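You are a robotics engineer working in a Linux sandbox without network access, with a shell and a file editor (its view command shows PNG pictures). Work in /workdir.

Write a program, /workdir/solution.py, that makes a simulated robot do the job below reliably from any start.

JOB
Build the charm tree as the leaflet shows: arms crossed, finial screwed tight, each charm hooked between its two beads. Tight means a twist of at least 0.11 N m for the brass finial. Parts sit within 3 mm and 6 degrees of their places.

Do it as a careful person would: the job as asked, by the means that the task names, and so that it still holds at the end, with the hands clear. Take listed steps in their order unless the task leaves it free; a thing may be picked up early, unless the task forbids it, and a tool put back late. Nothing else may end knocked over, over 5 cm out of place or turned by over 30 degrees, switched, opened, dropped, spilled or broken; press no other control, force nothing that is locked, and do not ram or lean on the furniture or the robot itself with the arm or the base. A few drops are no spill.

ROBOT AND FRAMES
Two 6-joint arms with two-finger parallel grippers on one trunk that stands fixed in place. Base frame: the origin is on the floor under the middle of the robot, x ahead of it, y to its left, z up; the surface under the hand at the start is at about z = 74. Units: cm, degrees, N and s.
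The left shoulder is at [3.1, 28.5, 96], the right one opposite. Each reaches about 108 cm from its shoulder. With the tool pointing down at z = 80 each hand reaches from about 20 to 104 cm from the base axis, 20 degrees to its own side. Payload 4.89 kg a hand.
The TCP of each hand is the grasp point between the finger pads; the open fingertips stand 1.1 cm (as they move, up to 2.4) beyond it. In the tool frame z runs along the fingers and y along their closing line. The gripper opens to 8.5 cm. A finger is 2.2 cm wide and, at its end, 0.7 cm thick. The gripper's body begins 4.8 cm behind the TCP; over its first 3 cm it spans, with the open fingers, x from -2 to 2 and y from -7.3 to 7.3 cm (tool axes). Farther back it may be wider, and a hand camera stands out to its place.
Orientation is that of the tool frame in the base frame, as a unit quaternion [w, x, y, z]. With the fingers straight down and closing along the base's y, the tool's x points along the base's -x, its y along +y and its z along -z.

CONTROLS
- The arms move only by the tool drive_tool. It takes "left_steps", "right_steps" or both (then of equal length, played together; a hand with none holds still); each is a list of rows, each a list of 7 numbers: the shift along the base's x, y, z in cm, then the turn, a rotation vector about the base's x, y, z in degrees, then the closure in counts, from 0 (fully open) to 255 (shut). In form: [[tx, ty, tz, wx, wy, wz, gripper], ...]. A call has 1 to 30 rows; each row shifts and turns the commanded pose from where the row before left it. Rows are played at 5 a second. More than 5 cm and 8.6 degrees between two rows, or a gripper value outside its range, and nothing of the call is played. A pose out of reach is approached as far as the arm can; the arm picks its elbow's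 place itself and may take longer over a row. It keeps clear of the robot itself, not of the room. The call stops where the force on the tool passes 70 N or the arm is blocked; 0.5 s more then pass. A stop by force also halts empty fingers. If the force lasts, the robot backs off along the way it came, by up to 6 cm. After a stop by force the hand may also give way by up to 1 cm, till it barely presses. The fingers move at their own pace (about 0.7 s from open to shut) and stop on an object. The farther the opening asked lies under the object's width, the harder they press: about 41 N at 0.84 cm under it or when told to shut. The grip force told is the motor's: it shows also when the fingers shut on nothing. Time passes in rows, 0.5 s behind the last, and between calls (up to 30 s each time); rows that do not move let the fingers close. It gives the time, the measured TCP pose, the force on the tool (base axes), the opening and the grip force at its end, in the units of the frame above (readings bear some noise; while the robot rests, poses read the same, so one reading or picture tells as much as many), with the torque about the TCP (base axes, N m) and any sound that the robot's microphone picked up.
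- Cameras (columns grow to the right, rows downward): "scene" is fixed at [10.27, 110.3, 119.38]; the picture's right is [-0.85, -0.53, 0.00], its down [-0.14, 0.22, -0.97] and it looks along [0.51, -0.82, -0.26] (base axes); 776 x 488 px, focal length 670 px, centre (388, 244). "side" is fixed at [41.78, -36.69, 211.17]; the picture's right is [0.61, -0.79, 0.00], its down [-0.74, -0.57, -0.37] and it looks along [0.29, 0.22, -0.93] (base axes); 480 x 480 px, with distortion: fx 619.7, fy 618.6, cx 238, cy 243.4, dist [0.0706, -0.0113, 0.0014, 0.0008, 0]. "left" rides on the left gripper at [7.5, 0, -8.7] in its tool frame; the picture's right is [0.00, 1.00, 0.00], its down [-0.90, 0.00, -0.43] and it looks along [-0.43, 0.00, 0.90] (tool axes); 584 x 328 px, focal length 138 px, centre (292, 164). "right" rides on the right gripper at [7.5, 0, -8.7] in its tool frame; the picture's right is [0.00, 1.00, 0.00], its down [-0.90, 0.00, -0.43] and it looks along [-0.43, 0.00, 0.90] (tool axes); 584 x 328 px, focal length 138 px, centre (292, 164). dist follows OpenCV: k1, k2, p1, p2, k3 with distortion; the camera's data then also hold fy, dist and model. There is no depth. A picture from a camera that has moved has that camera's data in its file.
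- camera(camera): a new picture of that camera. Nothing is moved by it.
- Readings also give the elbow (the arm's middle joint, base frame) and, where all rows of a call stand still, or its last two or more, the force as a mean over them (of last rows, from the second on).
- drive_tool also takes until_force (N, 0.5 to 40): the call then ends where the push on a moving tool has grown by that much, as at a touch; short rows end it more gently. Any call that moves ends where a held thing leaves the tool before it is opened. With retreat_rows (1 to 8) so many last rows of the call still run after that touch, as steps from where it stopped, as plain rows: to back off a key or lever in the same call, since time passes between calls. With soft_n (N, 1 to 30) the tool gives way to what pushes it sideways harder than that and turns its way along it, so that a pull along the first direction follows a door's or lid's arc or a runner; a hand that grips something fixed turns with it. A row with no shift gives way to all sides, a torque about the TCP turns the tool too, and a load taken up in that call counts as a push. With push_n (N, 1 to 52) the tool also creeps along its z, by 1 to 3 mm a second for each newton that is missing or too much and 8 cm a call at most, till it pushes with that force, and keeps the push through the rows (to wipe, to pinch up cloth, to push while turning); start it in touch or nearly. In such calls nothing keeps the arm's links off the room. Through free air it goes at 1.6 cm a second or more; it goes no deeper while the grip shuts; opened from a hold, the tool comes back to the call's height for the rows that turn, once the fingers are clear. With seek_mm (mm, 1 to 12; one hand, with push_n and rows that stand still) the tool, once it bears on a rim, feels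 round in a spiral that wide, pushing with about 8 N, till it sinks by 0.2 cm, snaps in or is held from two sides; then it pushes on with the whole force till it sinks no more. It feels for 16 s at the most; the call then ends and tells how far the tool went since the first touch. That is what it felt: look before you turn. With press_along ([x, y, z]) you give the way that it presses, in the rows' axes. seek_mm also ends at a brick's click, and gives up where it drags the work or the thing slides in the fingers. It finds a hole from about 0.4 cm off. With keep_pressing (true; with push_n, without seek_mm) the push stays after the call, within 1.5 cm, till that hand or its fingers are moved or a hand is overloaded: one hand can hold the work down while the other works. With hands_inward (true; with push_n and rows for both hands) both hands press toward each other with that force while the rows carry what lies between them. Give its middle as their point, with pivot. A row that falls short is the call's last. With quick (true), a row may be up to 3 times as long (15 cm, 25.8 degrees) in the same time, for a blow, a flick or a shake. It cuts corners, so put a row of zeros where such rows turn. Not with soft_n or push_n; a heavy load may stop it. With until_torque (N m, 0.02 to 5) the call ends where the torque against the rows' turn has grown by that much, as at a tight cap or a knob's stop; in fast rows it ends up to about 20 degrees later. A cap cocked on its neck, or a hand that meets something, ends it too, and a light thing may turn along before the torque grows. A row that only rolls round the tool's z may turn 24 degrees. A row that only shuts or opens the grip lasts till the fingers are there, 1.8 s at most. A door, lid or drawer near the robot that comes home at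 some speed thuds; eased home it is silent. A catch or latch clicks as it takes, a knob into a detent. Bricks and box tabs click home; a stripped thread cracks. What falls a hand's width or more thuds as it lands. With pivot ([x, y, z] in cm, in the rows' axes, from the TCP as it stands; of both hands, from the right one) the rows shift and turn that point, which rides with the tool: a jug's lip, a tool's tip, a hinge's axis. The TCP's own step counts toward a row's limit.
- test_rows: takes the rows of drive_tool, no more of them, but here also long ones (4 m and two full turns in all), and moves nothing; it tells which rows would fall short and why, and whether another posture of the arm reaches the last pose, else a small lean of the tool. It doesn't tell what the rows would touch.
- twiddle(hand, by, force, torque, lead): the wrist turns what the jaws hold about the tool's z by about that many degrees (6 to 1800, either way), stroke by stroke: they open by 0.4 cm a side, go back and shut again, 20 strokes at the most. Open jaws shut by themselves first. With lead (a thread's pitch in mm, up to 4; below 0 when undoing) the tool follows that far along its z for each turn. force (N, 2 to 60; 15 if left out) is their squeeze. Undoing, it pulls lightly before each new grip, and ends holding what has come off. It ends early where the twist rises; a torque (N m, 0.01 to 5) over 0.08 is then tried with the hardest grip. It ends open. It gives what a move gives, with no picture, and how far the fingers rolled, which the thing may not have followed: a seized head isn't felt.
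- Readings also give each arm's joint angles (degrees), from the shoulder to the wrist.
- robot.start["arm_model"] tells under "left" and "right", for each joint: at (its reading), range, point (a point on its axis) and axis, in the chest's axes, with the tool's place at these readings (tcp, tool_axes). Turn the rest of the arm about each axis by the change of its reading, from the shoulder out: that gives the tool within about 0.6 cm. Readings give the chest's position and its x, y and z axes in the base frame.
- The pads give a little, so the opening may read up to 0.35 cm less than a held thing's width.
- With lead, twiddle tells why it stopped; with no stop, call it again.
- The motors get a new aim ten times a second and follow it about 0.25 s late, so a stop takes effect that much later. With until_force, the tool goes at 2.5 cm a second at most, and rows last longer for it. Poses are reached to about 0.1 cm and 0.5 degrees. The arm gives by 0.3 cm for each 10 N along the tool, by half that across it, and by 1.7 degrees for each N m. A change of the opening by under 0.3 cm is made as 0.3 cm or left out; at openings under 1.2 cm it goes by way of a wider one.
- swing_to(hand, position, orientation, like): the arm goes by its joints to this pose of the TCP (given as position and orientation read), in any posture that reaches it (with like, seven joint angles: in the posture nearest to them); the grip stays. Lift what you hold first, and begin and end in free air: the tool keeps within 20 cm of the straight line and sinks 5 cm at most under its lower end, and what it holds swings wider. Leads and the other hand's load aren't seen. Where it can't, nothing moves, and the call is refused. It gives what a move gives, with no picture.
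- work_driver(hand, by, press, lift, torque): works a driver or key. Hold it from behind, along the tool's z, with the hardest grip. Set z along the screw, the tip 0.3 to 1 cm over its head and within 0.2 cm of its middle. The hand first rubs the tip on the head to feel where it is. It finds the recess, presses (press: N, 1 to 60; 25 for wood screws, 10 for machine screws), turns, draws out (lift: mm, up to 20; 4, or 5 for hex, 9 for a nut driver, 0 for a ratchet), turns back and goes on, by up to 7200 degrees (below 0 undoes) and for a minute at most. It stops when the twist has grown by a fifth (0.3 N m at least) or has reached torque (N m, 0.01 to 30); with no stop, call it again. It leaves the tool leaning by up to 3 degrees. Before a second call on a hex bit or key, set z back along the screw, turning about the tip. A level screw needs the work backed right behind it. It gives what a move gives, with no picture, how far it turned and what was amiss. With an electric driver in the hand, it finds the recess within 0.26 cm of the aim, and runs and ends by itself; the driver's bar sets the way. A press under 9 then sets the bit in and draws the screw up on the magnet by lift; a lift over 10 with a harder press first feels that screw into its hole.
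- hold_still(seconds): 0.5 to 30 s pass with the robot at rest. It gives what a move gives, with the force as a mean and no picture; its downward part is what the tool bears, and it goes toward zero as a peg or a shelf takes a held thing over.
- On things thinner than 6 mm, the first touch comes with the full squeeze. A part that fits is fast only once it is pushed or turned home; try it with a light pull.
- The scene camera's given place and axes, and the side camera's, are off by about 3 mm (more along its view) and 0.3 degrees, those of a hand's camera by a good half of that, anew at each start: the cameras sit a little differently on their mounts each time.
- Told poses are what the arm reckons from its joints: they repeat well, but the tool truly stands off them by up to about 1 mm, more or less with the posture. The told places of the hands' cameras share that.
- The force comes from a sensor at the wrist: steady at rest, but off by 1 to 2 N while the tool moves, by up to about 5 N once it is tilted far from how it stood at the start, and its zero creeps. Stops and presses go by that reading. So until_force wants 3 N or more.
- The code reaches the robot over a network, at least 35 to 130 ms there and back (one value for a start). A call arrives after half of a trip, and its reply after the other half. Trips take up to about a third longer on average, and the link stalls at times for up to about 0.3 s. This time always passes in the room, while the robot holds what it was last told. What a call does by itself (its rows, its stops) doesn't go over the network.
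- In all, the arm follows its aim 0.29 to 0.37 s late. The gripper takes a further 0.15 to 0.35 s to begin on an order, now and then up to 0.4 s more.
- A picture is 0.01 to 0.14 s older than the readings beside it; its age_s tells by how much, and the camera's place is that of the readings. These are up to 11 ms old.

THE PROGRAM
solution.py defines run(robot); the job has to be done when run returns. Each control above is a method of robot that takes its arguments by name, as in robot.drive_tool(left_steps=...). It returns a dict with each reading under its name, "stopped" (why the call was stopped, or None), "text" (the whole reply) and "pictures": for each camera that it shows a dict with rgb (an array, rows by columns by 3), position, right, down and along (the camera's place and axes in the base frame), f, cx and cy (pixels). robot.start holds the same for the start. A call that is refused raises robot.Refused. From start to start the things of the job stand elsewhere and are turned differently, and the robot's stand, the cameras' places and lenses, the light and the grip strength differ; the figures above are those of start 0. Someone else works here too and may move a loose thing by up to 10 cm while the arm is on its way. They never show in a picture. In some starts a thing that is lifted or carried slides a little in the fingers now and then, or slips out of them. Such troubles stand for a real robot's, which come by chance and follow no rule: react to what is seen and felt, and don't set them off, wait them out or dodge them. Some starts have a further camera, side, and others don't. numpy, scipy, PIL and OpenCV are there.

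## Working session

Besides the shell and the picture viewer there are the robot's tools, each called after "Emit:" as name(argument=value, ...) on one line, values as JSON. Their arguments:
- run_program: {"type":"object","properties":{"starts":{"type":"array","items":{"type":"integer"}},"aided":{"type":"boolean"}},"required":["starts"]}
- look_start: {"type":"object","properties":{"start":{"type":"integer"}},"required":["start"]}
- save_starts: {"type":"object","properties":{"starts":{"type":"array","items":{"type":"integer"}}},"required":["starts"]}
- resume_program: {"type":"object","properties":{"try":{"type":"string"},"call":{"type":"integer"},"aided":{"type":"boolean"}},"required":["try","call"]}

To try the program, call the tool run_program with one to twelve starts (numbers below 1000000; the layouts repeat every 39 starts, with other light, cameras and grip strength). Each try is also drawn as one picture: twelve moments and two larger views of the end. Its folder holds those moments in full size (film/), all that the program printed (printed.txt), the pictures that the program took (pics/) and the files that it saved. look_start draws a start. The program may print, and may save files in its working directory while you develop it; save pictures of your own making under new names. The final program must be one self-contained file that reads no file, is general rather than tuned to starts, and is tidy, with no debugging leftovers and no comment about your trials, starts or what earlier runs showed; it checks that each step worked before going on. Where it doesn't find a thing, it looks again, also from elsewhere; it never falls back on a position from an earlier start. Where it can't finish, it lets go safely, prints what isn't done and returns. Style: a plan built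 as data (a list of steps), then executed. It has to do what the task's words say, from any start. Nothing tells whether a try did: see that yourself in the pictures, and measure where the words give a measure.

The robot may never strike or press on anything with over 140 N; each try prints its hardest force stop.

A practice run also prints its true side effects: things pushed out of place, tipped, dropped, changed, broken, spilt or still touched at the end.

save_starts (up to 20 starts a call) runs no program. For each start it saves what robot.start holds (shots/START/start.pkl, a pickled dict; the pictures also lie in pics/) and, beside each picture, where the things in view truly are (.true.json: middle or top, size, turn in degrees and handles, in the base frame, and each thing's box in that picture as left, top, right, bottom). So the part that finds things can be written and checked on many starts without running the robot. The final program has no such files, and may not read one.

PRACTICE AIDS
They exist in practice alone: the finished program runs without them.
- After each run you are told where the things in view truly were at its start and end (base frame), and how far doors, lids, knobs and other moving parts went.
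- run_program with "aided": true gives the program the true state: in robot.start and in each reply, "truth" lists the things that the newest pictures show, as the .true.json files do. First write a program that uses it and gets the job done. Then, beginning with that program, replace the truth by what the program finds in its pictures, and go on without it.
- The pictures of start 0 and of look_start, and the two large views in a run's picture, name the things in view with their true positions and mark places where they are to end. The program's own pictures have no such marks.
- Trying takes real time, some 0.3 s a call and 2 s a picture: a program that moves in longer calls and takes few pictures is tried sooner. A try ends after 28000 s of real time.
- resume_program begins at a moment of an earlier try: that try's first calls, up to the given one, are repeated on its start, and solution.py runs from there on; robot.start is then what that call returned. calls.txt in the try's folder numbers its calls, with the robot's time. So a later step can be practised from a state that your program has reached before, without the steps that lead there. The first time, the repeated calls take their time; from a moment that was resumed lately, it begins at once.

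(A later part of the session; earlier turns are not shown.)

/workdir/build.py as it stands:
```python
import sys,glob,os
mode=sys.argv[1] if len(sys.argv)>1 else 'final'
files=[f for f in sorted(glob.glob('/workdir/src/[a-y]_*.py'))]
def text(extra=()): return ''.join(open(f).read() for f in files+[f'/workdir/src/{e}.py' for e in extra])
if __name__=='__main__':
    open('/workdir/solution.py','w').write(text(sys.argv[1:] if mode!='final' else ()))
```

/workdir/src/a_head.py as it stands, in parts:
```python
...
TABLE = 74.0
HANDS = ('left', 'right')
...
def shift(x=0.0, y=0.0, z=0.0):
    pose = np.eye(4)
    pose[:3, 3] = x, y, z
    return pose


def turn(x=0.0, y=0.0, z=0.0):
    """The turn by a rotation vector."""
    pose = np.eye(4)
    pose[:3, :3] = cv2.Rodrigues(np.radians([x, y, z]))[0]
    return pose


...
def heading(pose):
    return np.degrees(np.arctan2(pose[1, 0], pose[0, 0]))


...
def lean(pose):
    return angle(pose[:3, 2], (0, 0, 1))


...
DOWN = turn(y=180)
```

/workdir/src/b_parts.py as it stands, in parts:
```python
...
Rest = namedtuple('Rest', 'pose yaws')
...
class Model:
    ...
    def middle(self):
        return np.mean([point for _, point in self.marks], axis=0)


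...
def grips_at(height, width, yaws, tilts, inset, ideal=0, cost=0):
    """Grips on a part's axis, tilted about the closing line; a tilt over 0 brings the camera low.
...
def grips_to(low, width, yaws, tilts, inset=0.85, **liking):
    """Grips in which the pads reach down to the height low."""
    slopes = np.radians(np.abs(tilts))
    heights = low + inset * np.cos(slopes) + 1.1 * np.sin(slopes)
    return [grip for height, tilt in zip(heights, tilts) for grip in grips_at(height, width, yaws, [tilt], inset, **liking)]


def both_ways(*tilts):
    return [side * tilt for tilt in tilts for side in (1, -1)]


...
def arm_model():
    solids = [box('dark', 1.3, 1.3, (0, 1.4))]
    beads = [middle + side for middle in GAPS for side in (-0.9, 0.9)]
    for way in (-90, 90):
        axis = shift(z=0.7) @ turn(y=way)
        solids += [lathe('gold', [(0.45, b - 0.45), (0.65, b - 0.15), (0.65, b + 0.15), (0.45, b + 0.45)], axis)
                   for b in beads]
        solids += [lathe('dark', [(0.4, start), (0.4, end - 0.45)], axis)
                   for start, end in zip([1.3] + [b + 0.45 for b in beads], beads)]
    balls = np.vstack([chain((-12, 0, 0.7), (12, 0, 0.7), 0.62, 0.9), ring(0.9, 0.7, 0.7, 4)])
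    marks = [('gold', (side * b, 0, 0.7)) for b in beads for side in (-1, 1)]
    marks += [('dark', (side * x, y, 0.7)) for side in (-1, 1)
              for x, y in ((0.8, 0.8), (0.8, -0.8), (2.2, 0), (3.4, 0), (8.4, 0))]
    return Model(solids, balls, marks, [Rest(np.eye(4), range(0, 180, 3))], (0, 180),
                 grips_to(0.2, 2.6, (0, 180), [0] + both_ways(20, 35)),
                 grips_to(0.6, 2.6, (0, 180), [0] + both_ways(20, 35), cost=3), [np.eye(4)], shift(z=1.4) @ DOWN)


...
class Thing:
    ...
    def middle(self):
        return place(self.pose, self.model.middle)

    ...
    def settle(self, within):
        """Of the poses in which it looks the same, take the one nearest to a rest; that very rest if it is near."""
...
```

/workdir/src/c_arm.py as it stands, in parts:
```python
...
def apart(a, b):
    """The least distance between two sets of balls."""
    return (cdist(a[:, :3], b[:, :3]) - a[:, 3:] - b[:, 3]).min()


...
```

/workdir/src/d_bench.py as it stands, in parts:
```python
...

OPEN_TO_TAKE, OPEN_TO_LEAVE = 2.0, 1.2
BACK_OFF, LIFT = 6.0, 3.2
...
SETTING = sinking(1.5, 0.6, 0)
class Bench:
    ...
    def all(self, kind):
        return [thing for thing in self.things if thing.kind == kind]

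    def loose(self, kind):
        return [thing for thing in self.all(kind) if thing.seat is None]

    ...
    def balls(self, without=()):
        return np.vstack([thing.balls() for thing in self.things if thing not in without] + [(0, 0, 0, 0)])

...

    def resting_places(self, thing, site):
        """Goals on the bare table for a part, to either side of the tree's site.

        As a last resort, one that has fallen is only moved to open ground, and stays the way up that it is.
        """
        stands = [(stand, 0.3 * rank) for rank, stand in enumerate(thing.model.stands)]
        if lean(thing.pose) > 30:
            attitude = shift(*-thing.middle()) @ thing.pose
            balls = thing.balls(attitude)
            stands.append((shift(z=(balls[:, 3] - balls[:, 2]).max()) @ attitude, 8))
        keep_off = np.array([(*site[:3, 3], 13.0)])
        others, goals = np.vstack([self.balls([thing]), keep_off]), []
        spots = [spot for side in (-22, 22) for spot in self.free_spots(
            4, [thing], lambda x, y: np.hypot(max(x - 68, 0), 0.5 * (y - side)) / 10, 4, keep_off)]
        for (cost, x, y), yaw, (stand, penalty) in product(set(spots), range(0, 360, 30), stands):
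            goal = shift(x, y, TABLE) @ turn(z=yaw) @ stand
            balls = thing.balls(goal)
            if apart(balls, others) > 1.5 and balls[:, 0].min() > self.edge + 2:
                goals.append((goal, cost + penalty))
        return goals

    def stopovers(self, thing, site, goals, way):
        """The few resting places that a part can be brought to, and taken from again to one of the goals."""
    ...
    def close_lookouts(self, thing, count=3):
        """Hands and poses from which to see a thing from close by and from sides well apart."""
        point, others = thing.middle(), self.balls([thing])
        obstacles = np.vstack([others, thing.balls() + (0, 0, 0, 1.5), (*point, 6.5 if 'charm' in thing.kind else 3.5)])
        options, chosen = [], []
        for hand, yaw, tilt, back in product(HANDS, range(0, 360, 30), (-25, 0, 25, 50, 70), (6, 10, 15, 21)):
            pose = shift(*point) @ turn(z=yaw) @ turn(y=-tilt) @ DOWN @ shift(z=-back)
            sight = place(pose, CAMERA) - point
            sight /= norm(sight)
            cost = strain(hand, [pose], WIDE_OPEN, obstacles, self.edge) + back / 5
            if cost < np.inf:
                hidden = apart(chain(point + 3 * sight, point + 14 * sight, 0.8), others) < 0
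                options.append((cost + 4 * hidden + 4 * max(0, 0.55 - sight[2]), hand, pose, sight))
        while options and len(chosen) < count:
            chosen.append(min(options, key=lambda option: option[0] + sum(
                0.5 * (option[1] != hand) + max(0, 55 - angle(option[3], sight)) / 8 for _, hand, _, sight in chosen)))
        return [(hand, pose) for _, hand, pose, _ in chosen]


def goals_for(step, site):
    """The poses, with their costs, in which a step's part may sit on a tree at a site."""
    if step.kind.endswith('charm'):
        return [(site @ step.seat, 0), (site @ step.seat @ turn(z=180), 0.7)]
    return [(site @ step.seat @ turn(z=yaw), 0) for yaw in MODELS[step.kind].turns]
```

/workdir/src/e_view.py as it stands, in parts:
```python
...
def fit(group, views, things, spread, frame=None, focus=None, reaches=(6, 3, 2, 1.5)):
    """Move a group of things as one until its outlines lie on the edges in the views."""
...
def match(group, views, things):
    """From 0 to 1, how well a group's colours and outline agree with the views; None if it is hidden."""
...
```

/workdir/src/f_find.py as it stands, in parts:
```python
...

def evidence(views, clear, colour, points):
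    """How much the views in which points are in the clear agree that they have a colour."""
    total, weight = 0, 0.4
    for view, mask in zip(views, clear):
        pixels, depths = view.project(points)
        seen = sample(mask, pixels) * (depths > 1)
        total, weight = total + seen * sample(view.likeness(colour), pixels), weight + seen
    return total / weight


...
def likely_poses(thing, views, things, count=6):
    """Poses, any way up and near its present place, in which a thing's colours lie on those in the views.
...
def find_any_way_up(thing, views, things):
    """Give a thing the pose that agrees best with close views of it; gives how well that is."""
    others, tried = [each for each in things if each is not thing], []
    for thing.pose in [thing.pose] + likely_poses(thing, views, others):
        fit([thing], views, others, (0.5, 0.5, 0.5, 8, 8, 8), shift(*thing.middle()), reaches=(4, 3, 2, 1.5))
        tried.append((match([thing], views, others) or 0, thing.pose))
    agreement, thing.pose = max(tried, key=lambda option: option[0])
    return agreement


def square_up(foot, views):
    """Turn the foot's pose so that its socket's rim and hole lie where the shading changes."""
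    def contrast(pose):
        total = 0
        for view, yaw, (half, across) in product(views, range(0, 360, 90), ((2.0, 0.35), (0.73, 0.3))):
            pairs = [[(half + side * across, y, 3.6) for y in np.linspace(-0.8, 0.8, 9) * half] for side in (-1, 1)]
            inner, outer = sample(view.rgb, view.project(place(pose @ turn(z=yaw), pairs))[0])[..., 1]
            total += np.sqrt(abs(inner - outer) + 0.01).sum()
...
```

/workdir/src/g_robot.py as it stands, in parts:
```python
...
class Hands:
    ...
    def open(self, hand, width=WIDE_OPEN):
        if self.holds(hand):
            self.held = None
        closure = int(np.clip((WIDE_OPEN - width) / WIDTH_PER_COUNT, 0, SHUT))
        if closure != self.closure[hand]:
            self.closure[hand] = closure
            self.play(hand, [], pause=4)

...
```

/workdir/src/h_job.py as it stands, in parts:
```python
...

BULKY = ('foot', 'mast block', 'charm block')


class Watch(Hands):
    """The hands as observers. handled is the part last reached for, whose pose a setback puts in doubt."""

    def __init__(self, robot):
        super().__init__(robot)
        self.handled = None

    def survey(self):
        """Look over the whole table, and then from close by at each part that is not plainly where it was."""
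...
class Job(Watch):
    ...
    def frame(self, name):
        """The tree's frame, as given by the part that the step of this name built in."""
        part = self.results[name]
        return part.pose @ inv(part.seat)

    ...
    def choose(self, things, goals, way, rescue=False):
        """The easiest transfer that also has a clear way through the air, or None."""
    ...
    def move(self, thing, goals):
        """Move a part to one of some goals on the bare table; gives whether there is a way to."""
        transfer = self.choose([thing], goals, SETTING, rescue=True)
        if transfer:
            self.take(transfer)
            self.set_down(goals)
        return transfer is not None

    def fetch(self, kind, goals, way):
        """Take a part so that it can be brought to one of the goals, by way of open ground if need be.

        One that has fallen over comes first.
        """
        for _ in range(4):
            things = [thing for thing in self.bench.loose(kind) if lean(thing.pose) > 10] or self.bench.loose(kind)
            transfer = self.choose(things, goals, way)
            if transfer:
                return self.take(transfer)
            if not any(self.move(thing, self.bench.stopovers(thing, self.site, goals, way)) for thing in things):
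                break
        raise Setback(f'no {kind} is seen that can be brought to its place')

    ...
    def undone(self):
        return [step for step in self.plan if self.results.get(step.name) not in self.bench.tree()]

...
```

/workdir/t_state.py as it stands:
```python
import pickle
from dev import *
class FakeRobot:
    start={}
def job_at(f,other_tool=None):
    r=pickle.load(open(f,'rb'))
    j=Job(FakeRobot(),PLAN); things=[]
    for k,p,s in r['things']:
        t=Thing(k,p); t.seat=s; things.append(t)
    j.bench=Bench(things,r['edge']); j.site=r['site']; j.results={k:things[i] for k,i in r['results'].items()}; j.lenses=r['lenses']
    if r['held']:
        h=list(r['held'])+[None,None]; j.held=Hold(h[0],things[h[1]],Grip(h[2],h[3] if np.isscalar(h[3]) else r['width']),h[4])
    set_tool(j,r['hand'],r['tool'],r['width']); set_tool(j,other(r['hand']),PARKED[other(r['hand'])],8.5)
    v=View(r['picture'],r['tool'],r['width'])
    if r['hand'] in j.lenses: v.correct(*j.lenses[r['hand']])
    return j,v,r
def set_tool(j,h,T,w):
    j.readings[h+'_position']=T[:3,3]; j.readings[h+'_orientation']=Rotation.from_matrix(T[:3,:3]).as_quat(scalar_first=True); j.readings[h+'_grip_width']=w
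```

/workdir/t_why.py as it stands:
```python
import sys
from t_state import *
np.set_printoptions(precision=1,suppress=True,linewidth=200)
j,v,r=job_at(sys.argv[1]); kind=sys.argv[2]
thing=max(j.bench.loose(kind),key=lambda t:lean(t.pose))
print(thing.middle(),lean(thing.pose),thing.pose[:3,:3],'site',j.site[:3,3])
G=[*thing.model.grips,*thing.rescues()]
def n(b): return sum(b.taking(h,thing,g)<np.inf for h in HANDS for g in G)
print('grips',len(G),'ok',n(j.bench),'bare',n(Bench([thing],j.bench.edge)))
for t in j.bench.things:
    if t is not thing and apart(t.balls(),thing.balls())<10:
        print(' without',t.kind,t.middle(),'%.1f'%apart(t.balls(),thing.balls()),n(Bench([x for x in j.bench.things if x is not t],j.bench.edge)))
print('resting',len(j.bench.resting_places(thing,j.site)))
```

```bash
cd /workdir && export OMP_NUM_THREADS=1 && python3 - <<'EOF'
import re
def sub(f,a,b):
    s=open(f).read(); assert s.count(a)==1,(f,a,s.count(a)); open(f,'w').write(s.replace(a,b))
sub('src/b_parts.py',"""    return Model(solids, balls, marks, [Rest(np.eye(4), range(0, 180, 3))], (0, 180),
                 grips_to(0.2, 2.6, (0, 180), [0] + both_ways(20, 35)),
                 grips_to(0.6, 2.6, (0, 180), [0] + both_ways(20, 35), cost=3), [np.eye(4)], shift(z=1.4) @ DOWN)
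""","""    rescues = grips_to(0.6, 2.6, (0, 180), [0] + both_ways(20, 35), cost=3)
    rescues += [grip._replace(pose=shift(along, 0, 0.7) @ turn(x=roll) @ grip.pose, cost=4 + abs(along) / 3 + abs(roll) / 90)
                for along, roll in product(both_ways(2.8, 8.4), range(-75, 76, 15))
                for grip in grips_at(0, 0.8, (0, 180), [0] + both_ways(25), 0.5)]
    stands = [np.eye(4)] + [shift(z=1.7) @ turn(x=roll) @ shift(z=-0.7) for roll in both_ways(20, 40)]
    return Model(solids, balls, marks, [Rest(np.eye(4), range(0, 180, 3))], (0, 180),
                 grips_to(0.2, 2.6, (0, 180), [0] + both_ways(20, 35)), rescues, stands, shift(z=1.4) @ DOWN)
""")
sub('src/f_find.py','''    """Give a thing the pose that agrees best with close views of it; gives how well that is."""
    others, tried = [each for each in things if each is not thing], []
    for thing.pose in [thing.pose] + likely_poses(thing, views, others):
        fit([thing], views, others, (0.5, 0.5, 0.5, 8, 8, 8), shift(*thing.middle()), reaches=(4, 3, 2, 1.5))
        tried.append((match([thing], views, others) or 0, thing.pose))
    agreement, thing.pose = max(tried, key=lambda option: option[0])
    return agreement
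''','''    """Give a thing the pose that agrees best with close views of it; gives how well that is.

    A long part's turn about its own axis shows little, so several such turns are tried at the end.
    """
    def best_of(poses):
        tried = []
        for thing.pose in poses:
            fit([thing], views, others, (0.5, 0.5, 0.5, 8, 8, 8), shift(*thing.middle()), reaches=(4, 3, 2, 1.5))
            tried.append((match([thing], views, others) or 0, thing.pose))
        agreement, thing.pose = max(tried, key=lambda option: option[0])
        return agreement

    others = [each for each in things if each is not thing]
    best_of([thing.pose] + likely_poses(thing, views, others))
    return best_of([thing.pose @ spin for spin in SPINS.get(thing.kind, [np.eye(4)])])
''')
sub('src/f_find.py',"""

def evidence(""","""SPINS = {'mast': [turn(z=yaw) for yaw in range(0, 90, 15)],
         'arm': [shift(z=0.7) @ turn(x=roll) @ shift(z=-0.7) for roll in range(0, 180, 20)]}


def evidence(""")
sub('src/d_bench.py',"""        for hand, yaw, tilt, back in product(HANDS, range(0, 360, 30), (-25, 0, 25, 50, 70), (6, 10, 15, 21)):""","""        for hand, yaw, tilt, back in product(HANDS, range(0, 360, 24), (-25, 0, 25, 50, 70), (6, 10, 15, 21)):""")
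sub('src/d_bench.py','''    def resting_places(''','''    def neighbours(self, thing):
        """The loose parts that may keep the fingers from a thing, the nearest first."""
        gaps = {each: apart(each.balls(), thing.balls()) for each in self.things
                if each is not thing and each.seat is None and each.kind not in BULKY}
        return sorted((each for each in gaps if gaps[each] < 4), key=gaps.get)

    def resting_places(''')
sub('src/d_bench.py',"OPEN_TO_TAKE, OPEN_TO_LEAVE","BULKY = ('foot', 'mast block', 'charm block')\nOPEN_TO_TAKE, OPEN_TO_LEAVE")
sub('src/h_job.py',"""BULKY = ('foot', 'mast block', 'charm block')


class Watch""","class Watch")
sub('src/h_job.py','''        One that has fallen over comes first.
        """
        for _ in range(4):''','''        One that has fallen over comes first; if it is hemmed in, its neighbours are set aside.
        """
        for _ in range(5):''')
sub('src/h_job.py',"""            if not any(self.move(thing, self.bench.stopovers(thing, self.site, goals, way)) for thing in things):
                break
""","""            if not (any(self.move(thing, self.bench.stopovers(thing, self.site, goals, way)) for thing in things)
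                    or any(self.move(each, self.bench.resting_places(each, self.site))
                           for thing in things for each in self.bench.neighbours(thing))):
                break
""")
EOF
cat lib.py; cat > t_tmp.py <<'EOF'
from t_state import *
import time
np.set_printoptions(precision=2,suppress=True,linewidth=200)
j,v,r=job_at('runs/016_start16/v140.pkl')
arms=j.bench.loose('arm'); j.bench.things.remove(min(arms,key=lambda t:lean(t.pose))); a=j.bench.loose('arm')[0]
vs=[job_at('runs/016_start16/v%03d.pkl'%k)[1] for k in (138,139,140)]
print(find_any_way_up(a,vs,j.bench.things),lean(a.pose)); a.settle(.35); print(a.pose)
step=j.undone()[0]; goals=goals_for(step,j.frame(step.on)); t0=time.time()
g=j.bench.stopovers(a,j.site,goals,step.way); print(len(g),time.time()-t0)
tr=j.choose([a],g,SETTING,True); print(tr and (tr.cost,tr.hand,tr.grip,tr.goal),time.time()-t0)
# on edge, in the open
for yaw in (0,50,100):
    a.pose=shift(75,22,TABLE+1.3)@turn(z=yaw)@turn(x=90)@shift(z=-.7); a.settle(.35); t0=time.time()
    g=j.bench.stopovers(a,j.site,goals,step.way); tr=j.choose([a],g,SETTING,True); print(lean(a.pose),len(g),tr and (tr.cost,tr.hand,lean(tr.goal),tr.grip.width),time.time()-t0)
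j,v,r=job_at('runs/016_start35/v224.pkl'); th=max(j.bench.loose('green charm'),key=lambda t:lean(t.pose))
for e in j.bench.neighbours(th):
    tr=j.choose([e],j.bench.resting_places(e,j.site),SETTING,True); print(e.kind,tr and (tr.cost,tr.goal[:3,3],tr.grip.width))
j,v,r=job_at('runs/016_start37/v046.pkl'); m=j.bench.all('mast')[0]
for h,p in j.bench.close_lookouts(m): print(h,heading(p),p[:3,3])
EOF
python3 t_tmp.py
```

```text
import glob as _g
for _f in sorted(_g.glob('/workdir/src/[a-y]_*.py')): exec(compile(open(_f).read(),_f,'exec'))
0.6298244172985792 39.42930288910589
[[ 0.67 -0.52  0.53 78.14]
 [ 0.74  0.58 -0.35 -9.99]
 [-0.13  0.62  0.77 75.8 ]
 [ 0.    0.    0.    1.  ]]
6 1.072042465209961
(np.float64(8.527492035114873), 'right', Grip(pose=array([[-1.  ,  0.  ,  0.  , -2.8 ],
       [-0.  ,  0.71, -0.71,  1.31],
       [-0.  , -0.71, -0.71,  2.01],
       [ 0.  ,  0.  ,  0.  ,  1.  ]]), width=0.8, cost=5.433333333333334, askew=0), array([[ 0.  , -0.94,  0.34, 69.01],
       [ 1.  ,  0.  , -0.  , 27.  ],
       [ 0.  ,  0.34,  0.94, 75.04],
       [ 0.  ,  0.  ,  0.  ,  1.  ]])) 3.021618604660034
90.0 6 (np.float64(8.709536332458038), 'left', np.float64(39.99999999999999), 0.8) 0.8368532657623291
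90.0 6 (np.float64(8.694755323104395), 'left', np.float64(39.99999999999999), 0.8) 0.7032408714294434
90.0 6 (np.float64(8.718357852265216), 'left', np.float64(39.99999999999999), 0.8) 0.6769559383392334
blue charm (np.float64(1.389718497260335), array([64.75, 22.5 , 84.  ]), 1.9)
left -132.0 [74.49  4.63 91.94]
left 156.00000000000003 [73.87  7.55 91.94]
left 84.0 [76.45  9.04 91.94]
```

```bash
cd /workdir && python3 build.py z_rec z_fault && python3 -c "import solution" && rm -f log.txt
rm -rf runs/00[3-9]_* runs/011_* runs/012_*; df -h . | tail -1
```

```text
/dev/vda        252G  4.2G   77G   6% /
```

Emit:
run_program(starts=[37,38,20,22,23,25,26,27], aided=true)

```text
start 37: the program ran to its end; ended at 1487 s after 589 calls; force stops 0; side effects: none; picture: runs/017_start37/film.png
truly, at the start (base frame, cm): round black foot middle [80.6, 2.1, 75.8], turned -122.0 degrees; red mast middle [86.2, 19.4, 85.8], turned -82.0 degrees; beaded arm middle [63.9, 25.1, 74.7], turned -90.0 degrees; beaded arm middle [74.6, 32.5, 74.7], turned -79.0 degrees; red spacer middle [69.6, 16.2, 76.0], turned 88.0 degrees; yellow pouch charm middle [84.1, -16.3, 79.9], turned -94.0 degrees; yellow pouch charm middle [76.7, -23.8, 79.9], turned -94.0 degrees; red ball charm middle [70.2, -15.4, 79.9], turned -94.0 degrees; red ball charm middle [91.1, -16.7, 79.9], turned -94.0 degrees; green pouch charm middle [83.6, -24.2, 79.9], turned -94.0 degrees; green pouch charm middle [77.2, -15.8, 79.9], turned -94.0 degrees; blue ball charm middle [69.7, -23.4, 79.9], turned -94.0 degrees; blue ball charm middle [90.6, -24.7, 79.9], turned -94.0 degrees; brass finial middle [97.7, 22.0, 75.7], turned -74.0 degrees; charm block middle [80.4, -20.0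, 75.5], turned -94.0 degrees; mast block middle [86.2, 19.4, 75.3], turned -82.0 degrees
truly, at the end (base frame, cm): round black foot middle [74.0, 4.4, 75.8], turned -135.0 degrees; red mast middle [74.0, 4.4, 86.8], turned 45.0 degrees; beaded arm middle [74.0, 4.4, 90.8], turned -137.0 degrees; beaded arm middle [74.6, 9.5, 85.6], turned -49.0 degrees; red spacer middle [73.9, 4.4, 93.5], turned 63.0 degrees; yellow pouch charm middle [84.1, -16.3, 79.9], turned -94.0 degrees; yellow pouch charm middle [76.7, -23.8, 79.9], turned -94.0 degrees; red ball charm middle [70.2, -15.4, 79.9], turned -94.0 degrees; red ball charm middle [91.1, -16.7, 79.9], turned -94.0 degrees; green pouch charm middle [83.6, -24.2, 79.9], turned -94.0 degrees; green pouch charm middle [77.2, -15.8, 79.9], turned -94.0 degrees; blue ball charm middle [69.7, -23.4, 79.9], turned -94.0 degrees; blue ball charm middle [90.6, -24.7, 79.9], turned -94.0 degrees; brass finial middle [97.7, 22.0, 75.7], turned -74.0 degrees
mast: the mast has slipped out
mast: the mast is not where it should be
upper arm: the arm has slipped out
upper arm: no arm is seen that can be brought to its place
upper arm: no arm is seen that can be brought to its place
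upper arm: no arm is seen that can be brought to its place
upper arm: no arm is seen that can be brought to its place
upper arm: no arm is seen that can be brought to its place
Not done: upper arm, finial, finial tight, first yellow charm, second yellow charm, first red charm, second red charm, first green charm, second green charm, first blue charm, second blue charm, inspection

start 38: the program ran to its end; ended at 1150 s after 450 calls; force stops 0; side effects: none; picture: runs/017_start38/film.png
truly, at the start (base frame, cm): round black foot middle [79.5, 2.3, 75.8], turned 27.0 degrees; red mast middle [83.5, 23.8, 85.8], turned -64.0 degrees; beaded arm middle [65.5, 31.2, 74.7], turned -87.0 degrees; beaded arm middle [73.7, 31.2, 74.7], turned -87.0 degrees; red spacer middle [103.1, 12.2, 76.0], turned 0.0 degrees; yellow pouch charm middle [77.2, -18.1, 79.9], turned -64.0 degrees; yellow pouch charm middle [74.4, -28.4, 79.9], turned -64.0 degrees; red ball charm middle [64.6, -24.2, 79.9], turned -64.0 degrees; red ball charm middle [83.5, -15.1, 79.9], turned -64.0 degrees; green pouch charm middle [80.7, -25.3, 79.9], turned -64.0 degrees; green pouch charm middle [70.9, -21.2, 79.9], turned -64.0 degrees; blue ball charm middle [68.1, -31.4, 79.9], turned -64.0 degrees; blue ball charm middle [87.0, -22.3, 79.9], turned -64.0 degrees; brass finial middle [103.4, 30.3, 75.7], turned -92.0 degrees; charm block middle [75.8, -23.3, 75.5], turned -64.0 degrees; mast block middle [83.5, 23.8, 75.3], turned -64.0 degrees
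truly, at the end (base frame, cm): round black foot middle [68.4, 0.0, 75.8], turned 0.0 degrees; red mast middle [68.4, 0.0, 86.8], turned -90.0 degrees; beaded arm middle [68.4, 0.0, 96.2], turned -90.0 degrees; beaded arm middle [68.4, 0.0, 90.8], turned 180.0 degrees; red spacer middle [68.4, 0.0, 93.5], turned -101.0 degrees; yellow pouch charm middle [62.7, -0.1, 85.9], turned -90.0 degrees; yellow pouch charm middle [74.0, 0.0, 85.9], turned 90.0 degrees; red ball charm middle [79.6, 0.1, 85.9], turned 90.0 degrees; red ball charm middle [57.2, 0.1, 85.9], turned 90.0 degrees; green pouch charm middle [68.4, 5.6, 91.3], turned 0.0 degrees; green pouch charm middle [68.4, -5.6, 91.3], turned 0.0 degrees; blue ball charm middle [68.1, -11.2, 91.3], turned 0.0 degrees; blue ball charm middle [68.5, 11.3, 91.3], turned -2.0 degrees; brass finial middle [68.4, 0.0, 98.6], turned 114.0 degrees
foot: the foot has slipped out
mast: the mast has slipped out
first blue charm: the blue charm has slipped out
The charm tree is built.

start 20: the program ran to its end; ended at 1408 s after 632 calls; force stops 0; side effects: none; picture: runs/017_start20/film.png
truly, at the start (base frame, cm): round black foot middle [81.4, -1.8, 75.8], turned 36.0 degrees; red mast middle [91.4, 15.4, 85.8], turned -98.0 degrees; beaded arm middle [67.9, 30.5, 74.7], turned 87.0 degrees; beaded arm middle [75.2, 28.1, 74.7], turned -101.0 degrees; red spacer middle [95.0, 35.8, 76.0], turned 19.0 degrees; yellow pouch charm middle [83.2, -24.8, 79.9], turned -106.0 degrees; yellow pouch charm middle [74.3, -30.6, 79.9], turned -106.0 degrees; red ball charm middle [69.7, -21.0, 79.9], turned -106.0 degrees; red ball charm middle [89.9, -26.6, 79.9], turned -106.0 degrees; green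 pouch charm middle [81.0, -32.5, 79.9], turned -106.0 degrees; green pouch charm middle [76.5, -22.9, 79.9], turned -106.0 degrees; blue ball charm middle [67.5, -28.7, 79.9], turned -106.0 degrees; blue ball charm middle [87.8, -34.3, 79.9], turned -106.0 degrees; brass finial middle [89.1, 26.9, 75.7], turned -75.0 degrees; charm block middle [78.7, -27.7, 75.5], turned -106.0 degrees
truly, at the end (base frame, cm): round black foot middle [67.9, -4.4, 75.8], turned 45.0 degrees; red mast middle [67.9, -4.4, 86.8], turned -135.0 degrees; beaded arm middle [67.9, -4.3, 96.2], turned 44.0 degrees; beaded arm middle [67.9, -4.4, 90.8], turned -45.0 degrees; red spacer middle [67.9, -4.4, 93.5], turned 77.0 degrees; yellow pouch charm middle [64.0, -0.3, 85.9], turned -135.0 degrees; yellow pouch charm middle [72.0, -8.3, 85.9], turned -136.0 degrees; red ball charm middle [59.9, 3.6, 85.9], turned -135.0 degrees; red ball charm middle [75.8, -12.3, 85.9], turned -135.0 degrees; green pouch charm middle [71.9, -0.4, 91.3], turned 135.0 degrees; green pouch charm middle [64.0, -8.4, 91.3], turned 135.0 degrees; blue ball charm middle [60.1, -12.1, 91.3], turned 133.0 degrees; blue ball charm middle [76.1, 3.4, 91.3], turned -46.0 degrees; brass finial middle [67.9, -4.4, 98.6], turned -34.0 degrees
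foot: the foot has slipped out
spacer: the spacer has slipped out
finial: the finial has slipped out
second yellow charm: the yellow charm has slipped out
second yellow charm: the yellow charm has slipped out
The charm tree is built.

start 22: the program ran to its end; ended at 1313 s after 536 calls; force stops 0; side effects: none; picture: runs/017_start22/film.png
truly, at the start (base frame, cm): round black foot middle [80.2, -0.1, 75.8], turned -2.0 degrees; red mast middle [94.5, 22.6, 85.8], turned -66.0 degrees; beaded arm middle [64.9, 25.9, 74.7], turned -82.0 degrees; beaded arm middle [74.8, 31.5, 74.7], turned -83.0 degrees; red spacer middle [86.3, 20.6, 76.0], turned 48.0 degrees; yellow pouch charm middle [81.3, -18.9, 79.9], turned -108.0 degrees; yellow pouch charm middle [72.1, -24.3, 79.9], turned -108.0 degrees; red ball charm middle [68.0, -14.5, 79.9], turned -108.0 degrees; red ball charm middle [87.9, -21.1, 79.9], turned -108.0 degrees; green pouch charm middle [78.8, -26.5, 79.9], turned -108.0 degrees; green pouch charm middle [74.7, -16.7, 79.9], turned -108.0 degrees; blue ball charm middle [65.5, -22.1, 79.9], turned -108.0 degrees; blue ball charm middle [85.4, -28.7, 79.9], turned -108.0 degrees; brass finial middle [94.5, 35.9, 75.7], turned -142.0 degrees; charm block middle [76.7, -21.6, 75.5], turned -108.0 degrees
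truly, at the end (base frame, cm): round black foot middle [73.0, 0.0, 75.8], turned -45.0 degrees; red mast middle [73.0, 0.0, 86.8], turned -134.0 degrees; beaded arm middle [73.0, 0.0, 96.2], turned -45.0 degrees; beaded arm middle [73.0, 0.0, 90.8], turned 45.0 degrees; red spacer middle [73.0, 0.0, 93.5], turned 36.0 degrees; yellow pouch charm middle [69.0, -3.9, 85.9], turned 135.0 degrees; yellow pouch charm middle [77.0, 4.1, 85.9], turned 138.0 degrees; red ball charm middle [80.8, 8.0, 85.9], turned 135.0 degrees; red ball charm middle [65.1, -7.9, 85.9], turned 135.0 degrees; green pouch charm middle [77.1, -3.9, 91.3], turned 46.0 degrees; green pouch charm middle [69.2, 3.9, 91.3], turned 45.0 degrees; blue ball charm middle [65.2, 7.9, 91.3], turned 46.0 degrees; blue ball charm middle [81.1, -7.8, 91.3], turned 45.0 degrees; brass finial middle [73.0, 0.0, 98.6], turned 172.0 degrees
lower arm: the arm has slipped out
finial: the finial has slipped out
first red charm: the red charm has slipped out
looking round: the left hand has no clear way
looking round: the left hand has no clear way
first red charm: the red charm is not where it should be
The charm tree is built.

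start 23: the program ran to its end; ended at 1058 s after 430 calls; force stops 0; side effects: none; picture: runs/017_start23/film.png
truly, at the start (base frame, cm): round black foot middle [77.8, 10.5, 75.8], turned 54.0 degrees; red mast middle [98.4, 29.2, 85.8], turned -91.0 degrees; beaded arm middle [81.6, 47.2, 74.7], turned -95.0 degrees; beaded arm middle [71.5, 35.1, 74.7], turned -106.0 degrees; red spacer middle [89.2, 30.8, 76.0], turned 24.0 degrees; yellow pouch charm middle [84.7, -10.5, 79.9], turned -98.0 degrees; yellow pouch charm middle [76.7, -17.4, 79.9], turned -98.0 degrees; red ball charm middle [70.8, -8.6, 79.9], turned -98.0 degrees; red ball charm middle [91.6, -11.4, 79.9], turned -98.0 degrees; green pouch charm middle [83.6, -18.4, 79.9], turned -98.0 degrees; green pouch charm middle [77.8, -9.5, 79.9], turned -98.0 degrees; blue ball charm middle [69.7, -16.5, 79.9], turned -98.0 degrees; blue ball charm middle [90.5, -19.4, 79.9], turned -98.0 degrees; brass finial middle [102.8, 39.7, 75.7], turned -123.0 degrees; charm block middle [80.7, -14.0, 75.5], turned -98.0 degrees
truly, at the end (base frame, cm): round black foot middle [72.5, 10.5, 75.8], turned 44.0 degrees; red mast middle [72.5, 10.5, 86.8], turned -136.0 degrees; beaded arm middle [72.5, 10.5, 96.2], turned -46.0 degrees; beaded arm middle [72.5, 10.5, 90.8], turned -136.0 degrees; red spacer middle [72.5, 10.5, 93.5], turned 9.0 degrees; yellow pouch charm middle [68.5, 6.5, 85.9], turned -46.0 degrees; yellow pouch charm middle [76.5, 14.4, 85.9], turned 134.0 degrees; red ball charm middle [88.3, 13.1, 75.7], turned 85.0 degrees; red ball charm middle [91.6, -11.4, 79.9], turned -98.0 degrees; green pouch charm middle [83.6, -18.4, 79.9], turned -98.0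 degrees; green pouch charm middle [77.8, -9.5, 79.9], turned -98.0 degrees; blue ball charm middle [69.7, -16.5, 79.9], turned -98.0 degrees; blue ball charm middle [90.5, -19.4, 79.9], turned -98.0 degrees; brass finial middle [72.5, 10.5, 98.6], turned 83.0 degrees
first red charm: the red charm has slipped out
first red charm: no red charm is seen that can be brought to its place
first red charm: no red charm is seen that can be brought to its place
first red charm: no red charm is seen that can be brought to its place
first red charm: no red charm is seen that can be brought to its place
first red charm: no red charm is seen that can be brought to its place
Not done: first red charm, second red charm, first green charm, second green charm, first blue charm, second blue charm, inspection

start 25: the program ran to its end; ended at 1184 s after 458 calls; force stops 0; side effects: none; picture: runs/017_start25/film.png
truly, at the start (base frame, cm): round black foot middle [77.1, 3.7, 75.8], turned -77.0 degrees; red mast middle [103.7, 23.4, 85.8], turned -62.0 degrees; beaded arm middle [65.6, 35.1, 74.7], turned -102.0 degrees; beaded arm middle [77.2, 26.6, 74.7], turned -113.0 degrees; red spacer middle [89.5, 10.8, 76.0], turned -125.0 degrees; yellow pouch charm middle [81.9, -15.2, 79.9], turned -81.0 degrees; yellow pouch charm middle [76.2, -24.2, 79.9], turned -81.0 degrees; red ball charm middle [68.1, -17.3, 79.9], turned -81.0 degrees; red ball charm middle [88.8, -14.1, 79.9], turned -81.0 degrees; green pouch charm middle [83.1, -23.1, 79.9], turned -81.0 degrees; green pouch charm middle [75.0, -16.3, 79.9], turned -81.0 degrees; blue ball charm middle [69.3, -25.2, 79.9], turned -81.0 degrees; blue ball charm middle [90.0, -22.1, 79.9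], turned -81.0 degrees; brass finial middle [87.8, 40.7, 75.7], turned -88.0 degrees; charm block middle [79.1, -19.7, 75.5], turned -81.0 degrees
truly, at the end (base frame, cm): round black foot middle [68.0, 4.5, 75.8], turned -90.0 degrees; red mast middle [68.0, 4.5, 86.8], turned -90.0 degrees; beaded arm middle [68.0, 4.5, 96.2], turned -91.0 degrees; beaded arm middle [67.9, 4.5, 90.8], turned 180.0 degrees; red spacer middle [68.0, 4.5, 93.5], turned -140.0 degrees; yellow pouch charm middle [73.5, 4.6, 85.9], turned 90.0 degrees; yellow pouch charm middle [62.4, 4.5, 85.9], turned -92.0 degrees; red ball charm middle [78.9, 4.6, 85.9], turned 90.0 degrees; red ball charm middle [56.7, 4.7, 85.9], turned 90.0 degrees; green pouch charm middle [68.1, -1.2, 91.3], turned 0.0 degrees; green pouch charm middle [67.9, 10.0, 91.3], turned -1.0 degrees; blue ball charm middle [67.8, -6.8, 91.3], turned 0.0 degrees; blue ball charm middle [67.9, 15.6, 91.3], turned 0.0 degrees; brass finial middle [68.0, 4.5, 98.6], turned -149.0 degrees
mast: the mast has slipped out
finial: the finial has slipped out
second yellow charm: the yellow charm has slipped out
The charm tree is built.

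start 26: the program ran to its end; ended at 1487 s after 620 calls; force stops 0; side effects: none; picture: runs/017_start26/film.png
truly, at the start (base frame, cm): round black foot middle [84.6, -9.0, 75.8], turned -39.0 degrees; red mast middle [100.1, 14.8, 85.8], turned -89.0 degrees; beaded arm middle [68.2, 15.2, 74.7], turned -93.0 degrees; beaded arm middle [86.0, 23.5, 74.7], turned -90.0 degrees; red spacer middle [78.1, 15.4, 76.0], turned 10.0 degrees; yellow pouch charm middle [79.5, -23.9, 79.9], turned -91.0 degrees; yellow pouch charm middle [72.4, -31.8, 79.9], turned -91.0 degrees; red ball charm middle [65.5, -23.7, 79.9], turned -91.0 degrees; red ball charm middle [86.5, -24.0, 79.9], turned -91.0 degrees; green pouch charm middle [79.4, -31.9, 79.9], turned -91.0 degrees; green pouch charm middle [72.5, -23.8, 79.9], turned -91.0 degrees; blue ball charm middle [65.4, -31.7, 79.9], turned -91.0 degrees; blue ball charm middle [86.4, -32.0, 79.9], turned -91.0 degrees; brass finial middle [95.6, 28.0, 75.7], turned -83.0 degrees; charm block middle [76.0, -27.9, 75.5], turned -91.0 degrees
truly, at the end (base frame, cm): round black foot middle [67.9, -9.0, 75.8], turned 135.0 degrees; red mast middle [67.9, -9.0, 86.8], turned 135.0 degrees; beaded arm middle [67.9, -9.0, 96.2], turned -135.0 degrees; beaded arm middle [67.9, -9.1, 90.8], turned -46.0 degrees; red spacer middle [68.0, -9.0, 93.5], turned 7.0 degrees; yellow pouch charm middle [71.7, -13.2, 85.9], turned -136.0 degrees; yellow pouch charm middle [63.9, -5.0, 85.9], turned -136.0 degrees; red ball charm middle [60.1, -0.9, 85.9], turned -136.0 degrees; red ball charm middle [75.6, -17.2, 85.9], turned -136.0 degrees; green pouch charm middle [63.8, -12.9, 91.3], turned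 131.0 degrees; green pouch charm middle [72.0, -5.1, 91.3], turned -45.0 degrees; blue ball charm middle [61.1, -17.5, 75.5], turned -127.0 degrees; blue ball charm middle [60.0, -17.0, 91.3], turned 134.0 degrees; brass finial middle [67.9, -9.1, 98.6], turned -148.0 degrees
foot: the foot is not where it should be
mast: the mast has slipped out
first green charm: the green charm has slipped out
first blue charm: the blue charm has slipped out
second blue charm: no blue charm is seen that can be brought to its place
second blue charm: no blue charm is seen that can be brought to its place
second blue charm: no blue charm is seen that can be brought to its place
second blue charm: no blue charm is seen that can be brought to its place
second blue charm: no blue charm is seen that can be brought to its place
second blue charm: no blue charm is seen that can be brought to its place
Not done: second blue charm, inspection

start 27: the program ran to its end; ended at 1185 s after 488 calls; force stops 0; side effects: none; picture: runs/017_start27/film.png
truly, at the start (base frame, cm): round black foot middle [84.4, 4.0, 75.8], turned 96.0 degrees; red mast middle [93.2, 23.9, 85.8], turned -61.0 degrees; beaded arm middle [69.1, 34.1, 74.7], turned 87.0 degrees; beaded arm middle [75.3, 26.4, 74.7], turned -96.0 degrees; red spacer middle [66.7, 10.3, 76.0], turned -33.0 degrees; yellow pouch charm middle [78.7, -12.4, 79.9], turned -84.0 degrees; yellow pouch charm middle [72.6, -21.1, 79.9], turned -84.0 degrees; red ball charm middle [64.7, -13.9, 79.9], turned -84.0 degrees; red ball charm middle [85.6, -11.6, 79.9], turned -84.0 degrees; green pouch charm middle [79.5, -20.3, 79.9], turned -84.0 degrees; green pouch charm middle [71.7, -13.1, 79.9], turned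 -84.0 degrees; blue ball charm middle [65.6, -21.8, 79.9], turned -84.0 degrees; blue ball charm middle [86.5, -19.6, 79.9], turned -84.0 degrees; brass finial middle [84.6, 27.8, 75.7], turned -117.0 degrees; charm block middle [75.6, -16.7, 75.5], turned -84.0 degrees; mast block middle [93.2, 23.9, 75.3], turned -61.0 degrees
truly, at the end (base frame, cm): round black foot middle [76.9, 3.0, 75.8], turned 135.0 degrees; red mast middle [76.9, 3.0, 86.8], turned -134.0 degrees; beaded arm middle [76.9, 3.1, 96.2], turned 136.0 degrees; beaded arm middle [76.9, 3.1, 90.8], turned -134.0 degrees; red spacer middle [76.9, 3.0, 93.5], turned -62.0 degrees; yellow pouch charm middle [80.5, 7.1, 85.9], turned 136.0 degrees; yellow pouch charm middle [72.8, -1.0, 85.9], turned 136.0 degrees; red ball charm middle [84.4, 11.0, 85.9], turned 135.0 degrees; red ball charm middle [69.1, -5.0, 85.9], turned 140.0 degrees; green pouch charm middle [73.1, 7.0, 91.3], turned 46.0 degrees; green pouch charm middle [80.9, -0.9, 91.3], turned 47.0 degrees; blue ball charm middle [84.8, -4.8, 91.3], turned 46.0 degrees; blue ball charm middle [68.9, 10.8, 91.3], turned 46.0 degrees; brass finial middle [76.9, 3.0, 98.6], turned -164.0 degrees
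spacer: the spacer has slipped out
second red charm: the red charm has slipped out
second green charm: the green charm has slipped out
The charm tree is built.
```

```bash
cd /workdir && export OMP_NUM_THREADS=1; for s in 37 23 26 22; do echo "--- $s"; grep -E "DROP|FAILED|SETBACK in|study (True|False)|survey [0-9]|fitted False|rescue|stop: the held" runs/017_start$s/log.txt | grep -v "in travel_to the.*slipped" | cut -c1-150 | uniq -f2 | awk 'NR<=16'; done; for p in "37 arm" "23 red charm" "26 blue charm"; do set -- $p; s=$1; shift; f=$(ls runs/017_start$s/v*.pkl | tail -1); echo $f; python3 t_why.py $f "$*"; done
```

```text
--- 37
  26.8 c016 survey 16 things; tree 0 [] []
 115.0 c046 DROP mast travel 8 10 (76.2 6.4 92.2)
 120.3 c048 !! FAILED mast the mast has slipped out
 210.3 c089   study False loose (76.1 6.4 92.2) (72.8 0.3 95.0) mast err (-7.83 -19.44 17.92) yaw -17.0 lean 79.1/78 match 0.01
 241.1 c097   study True loose (80.5 19.6 75.0) (79.6 18.8 76.9) mast err (-0.63 -0.73 -0.14) yaw 41.0 lean 77.6/78 match 0.42
 241.1 c097 survey 16 things; tree 1 [] ['mast']
 251.9 c100 SETBACK in locate the mast is not where it should be
 251.9 c100 SETBACK in take the mast is not where it should be
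 251.9 c100 !! FAILED mast the mast is not where it should be
 336.2 c137   study True loose (79.6 18.8 76.9) (80.0 19.6 77.0) mast err (0.05 -0.07 -0.10) yaw -34.7 lean 77.7/78 match 0.67
 336.2 c137 survey 16 things; tree 1 [] ['mast']
 529.9 c236 DROP arm travel 14 15 (76.4 6.9 99.9)
 535.3 c238 !! FAILED upper arm the arm has slipped out
 626.0 c278   study False loose (79.3 -13.6 74.7) (79.6 -13.9 74.3) arm err (5.65 -18.26 -16.55) yaw -46.7 lean 115.9/0 match 0.07
 649.0 c285   study False loose (82.6 -13.8 74.7) (81.3 -14.0 74.3) arm err (7.31 -18.38 -16.54) yaw -46.7 lean 38.9/0 match 0.06
 666.5 c291   study False loose (76.2 -13.4 74.7) (80.4 -14.3 73.9) arm err (6.35 -18.65 -16.85) yaw -50.3 lean 115.6/0 match 0.05
--- 23
  24.6 c016 survey 16 things; tree 0 [] []
 602.4 c211 DROP red charm travel 15 19 (80.1 11.6 95.8)
 607.6 c213 !! FAILED first red charm the red charm has slipped out
 690.8 c253   study True loose (87.4 13.1 75.9) (87.3 13.0 76.0) red charm err (0.04 -0.01 0.07) yaw -0.2 lean 100.0/101 match 0.66
 690.8 c253 survey 16 things; tree 8 [] ['red charm']
 690.8 c253   choose ['red charm'] {'rescue': True} None 0.0s
 690.8 c253 !! FAILED first red charm no red charm is seen that can be brought to its place
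 762.6 c288   study True loose (87.3 13.0 76.0) (87.3 13.0 75.9) red charm err (0.04 -0.02 0.06) yaw -0.5 lean 100.2/101 match 0.66
 762.6 c288 survey 16 things; tree 8 [] ['red charm']
 762.6 c288   choose ['red charm'] {'rescue': True} None 0.0s
 762.6 c288 !! FAILED first red charm no red charm is seen that can be brought to its place
 835.9 c323   study True loose (87.3 13.0 75.9) (87.3 13.0 76.0) red charm err (0.03 -0.00 0.11) yaw -0.4 lean 100.2/101 match 0.66
 835.9 c323 survey 16 things; tree 8 [] ['red charm']
 835.9 c323   choose ['red charm'] {'rescue': True} None 0.0s
 835.9 c323 !! FAILED first red charm no red charm is seen that can be brought to its place
 907.5 c358   study True loose (87.3 13.0 76.0) (87.3 13.0 76.0) red charm err (0.04 0.00 0.10) yaw -0.3 lean 100.1/101 match 0.66
--- 26
  26.6 c016 survey 16 things; tree 0 [] []
  72.2 c023 SETBACK in locate the foot is not where it should be
  72.2 c023 SETBACK in take the foot is not where it should be
  72.2 c023 !! FAILED foot the foot is not where it should be
  96.7 c038 survey 16 things; tree 0 [] []
 190.4 c069 DROP mast travel 9 15 (81.0 -3.0 91.5)
 195.5 c071 !! FAILED mast the mast has slipped out
 282.6 c112   study False loose (81.0 -3.0 91.5) (75.1 -4.5 92.2) mast err (3.74 -7.95 16.98) yaw 30.1 lean 27.1/88 match 0.01
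 317.5 c121   study True loose (71.5 3.3 75.0) (71.5 3.3 75.3) mast err (0.05 0.05 -0.07) yaw -12.7 lean 87.6/88 match 0.74
 317.5 c121 survey 16 things; tree 1 [] ['mast']
 902.0 c321 DROP green charm travel 20 22 (67.6 -16.5 93.4)
 907.1 c323 !! FAILED first green charm the green charm has slipped out
 964.7 c349   study True loose (68.1 -19.5 78.9) (67.8 -19.8 78.0) green charm err (-0.06 -0.09 0.12) yaw 2.7 lean 48.8/49 match 0.47
 964.7 c349 survey 16 things; tree 10 [] ['green charm']
1061.5 c396 DROP blue charm travel 19 33 (66.1 -24.2 90.5)
1066.6 c398 !! FAILED first blue charm the blue charm has slipped out
--- 22
  26.3 c016 survey 16 things; tree 0 [] []
 136.1 c065 DROP arm travel 7 13 (75.2 14.3 90.2)
 141.3 c067 !! FAILED lower arm the arm has slipped out
 204.8 c094   study True loose (76.0 14.1 74.7) (75.8 14.0 75.6) arm err (-0.09 -0.02 0.06) yaw 0.5 lean 47.2/45 match 0.53
 204.8 c094 survey 16 things; tree 2 [] ['arm']
 204.8 c094   choose ['arm'] {'rescue': True} left cost 8.5 lean 47 tilt 30 0.6s
 381.2 c183 DROP finial travel 2 15 (92.9 30.2 81.7)
 386.3 c185 !! FAILED finial the finial has slipped out
 444.9 c211   study True loose (93.0 30.2 75.1) (92.8 30.2 75.1) finial err (-0.07 -0.04 0.00) yaw 0.0 lean 0.0/0 match 0.80
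 444.9 c211 survey 16 things; tree 5 [] []
 799.6 c294 DROP red charm travel 24 33 (77.7 1.3 100.3)
 804.6 c296 !! FAILED first red charm the red charm has slipped out
 811.8 c300 SETBACK in travel_to the left hand has no clear way
 811.8 c300 SETBACK in survey the left hand has no clear way
 813.1 c301 SETBACK in travel_to the left hand has no clear way
 813.1 c301 SETBACK in survey the left hand has no clear way
runs/017_start37/v217.pkl
runs/017_start23/v151.pkl
[87.3 13.  76. ] 100.17990211467192 [[ 0.1  0.2  1. ]
 [ 0.7 -0.7  0.1]
 [ 0.7  0.7 -0.2]] site [72.4 10.7 74. ]
grips 124 ok 0 bare 51
 without foot [72.4 10.7 75. ] 3.8 0
 without mast [72.5 10.6 86.6] 9.6 0
 without yellow charm [76.5 14.5 84.9] 7.3 0
resting 180
runs/017_start26/v221.pklTraceback (most recent call last):
  File "/workdir/t_why.py", line 5, in <module>
    thing=max(j.bench.loose(kind),key=lambda t:lean(t.pose))
ValueError: max() iterable argument is empty
Traceback (most recent call last):
  File "/workdir/t_why.py", line 5, in <module>
    thing=max(j.bench.loose(kind),key=lambda t:lean(t.pose))
ValueError: max() iterable argument is empty
```

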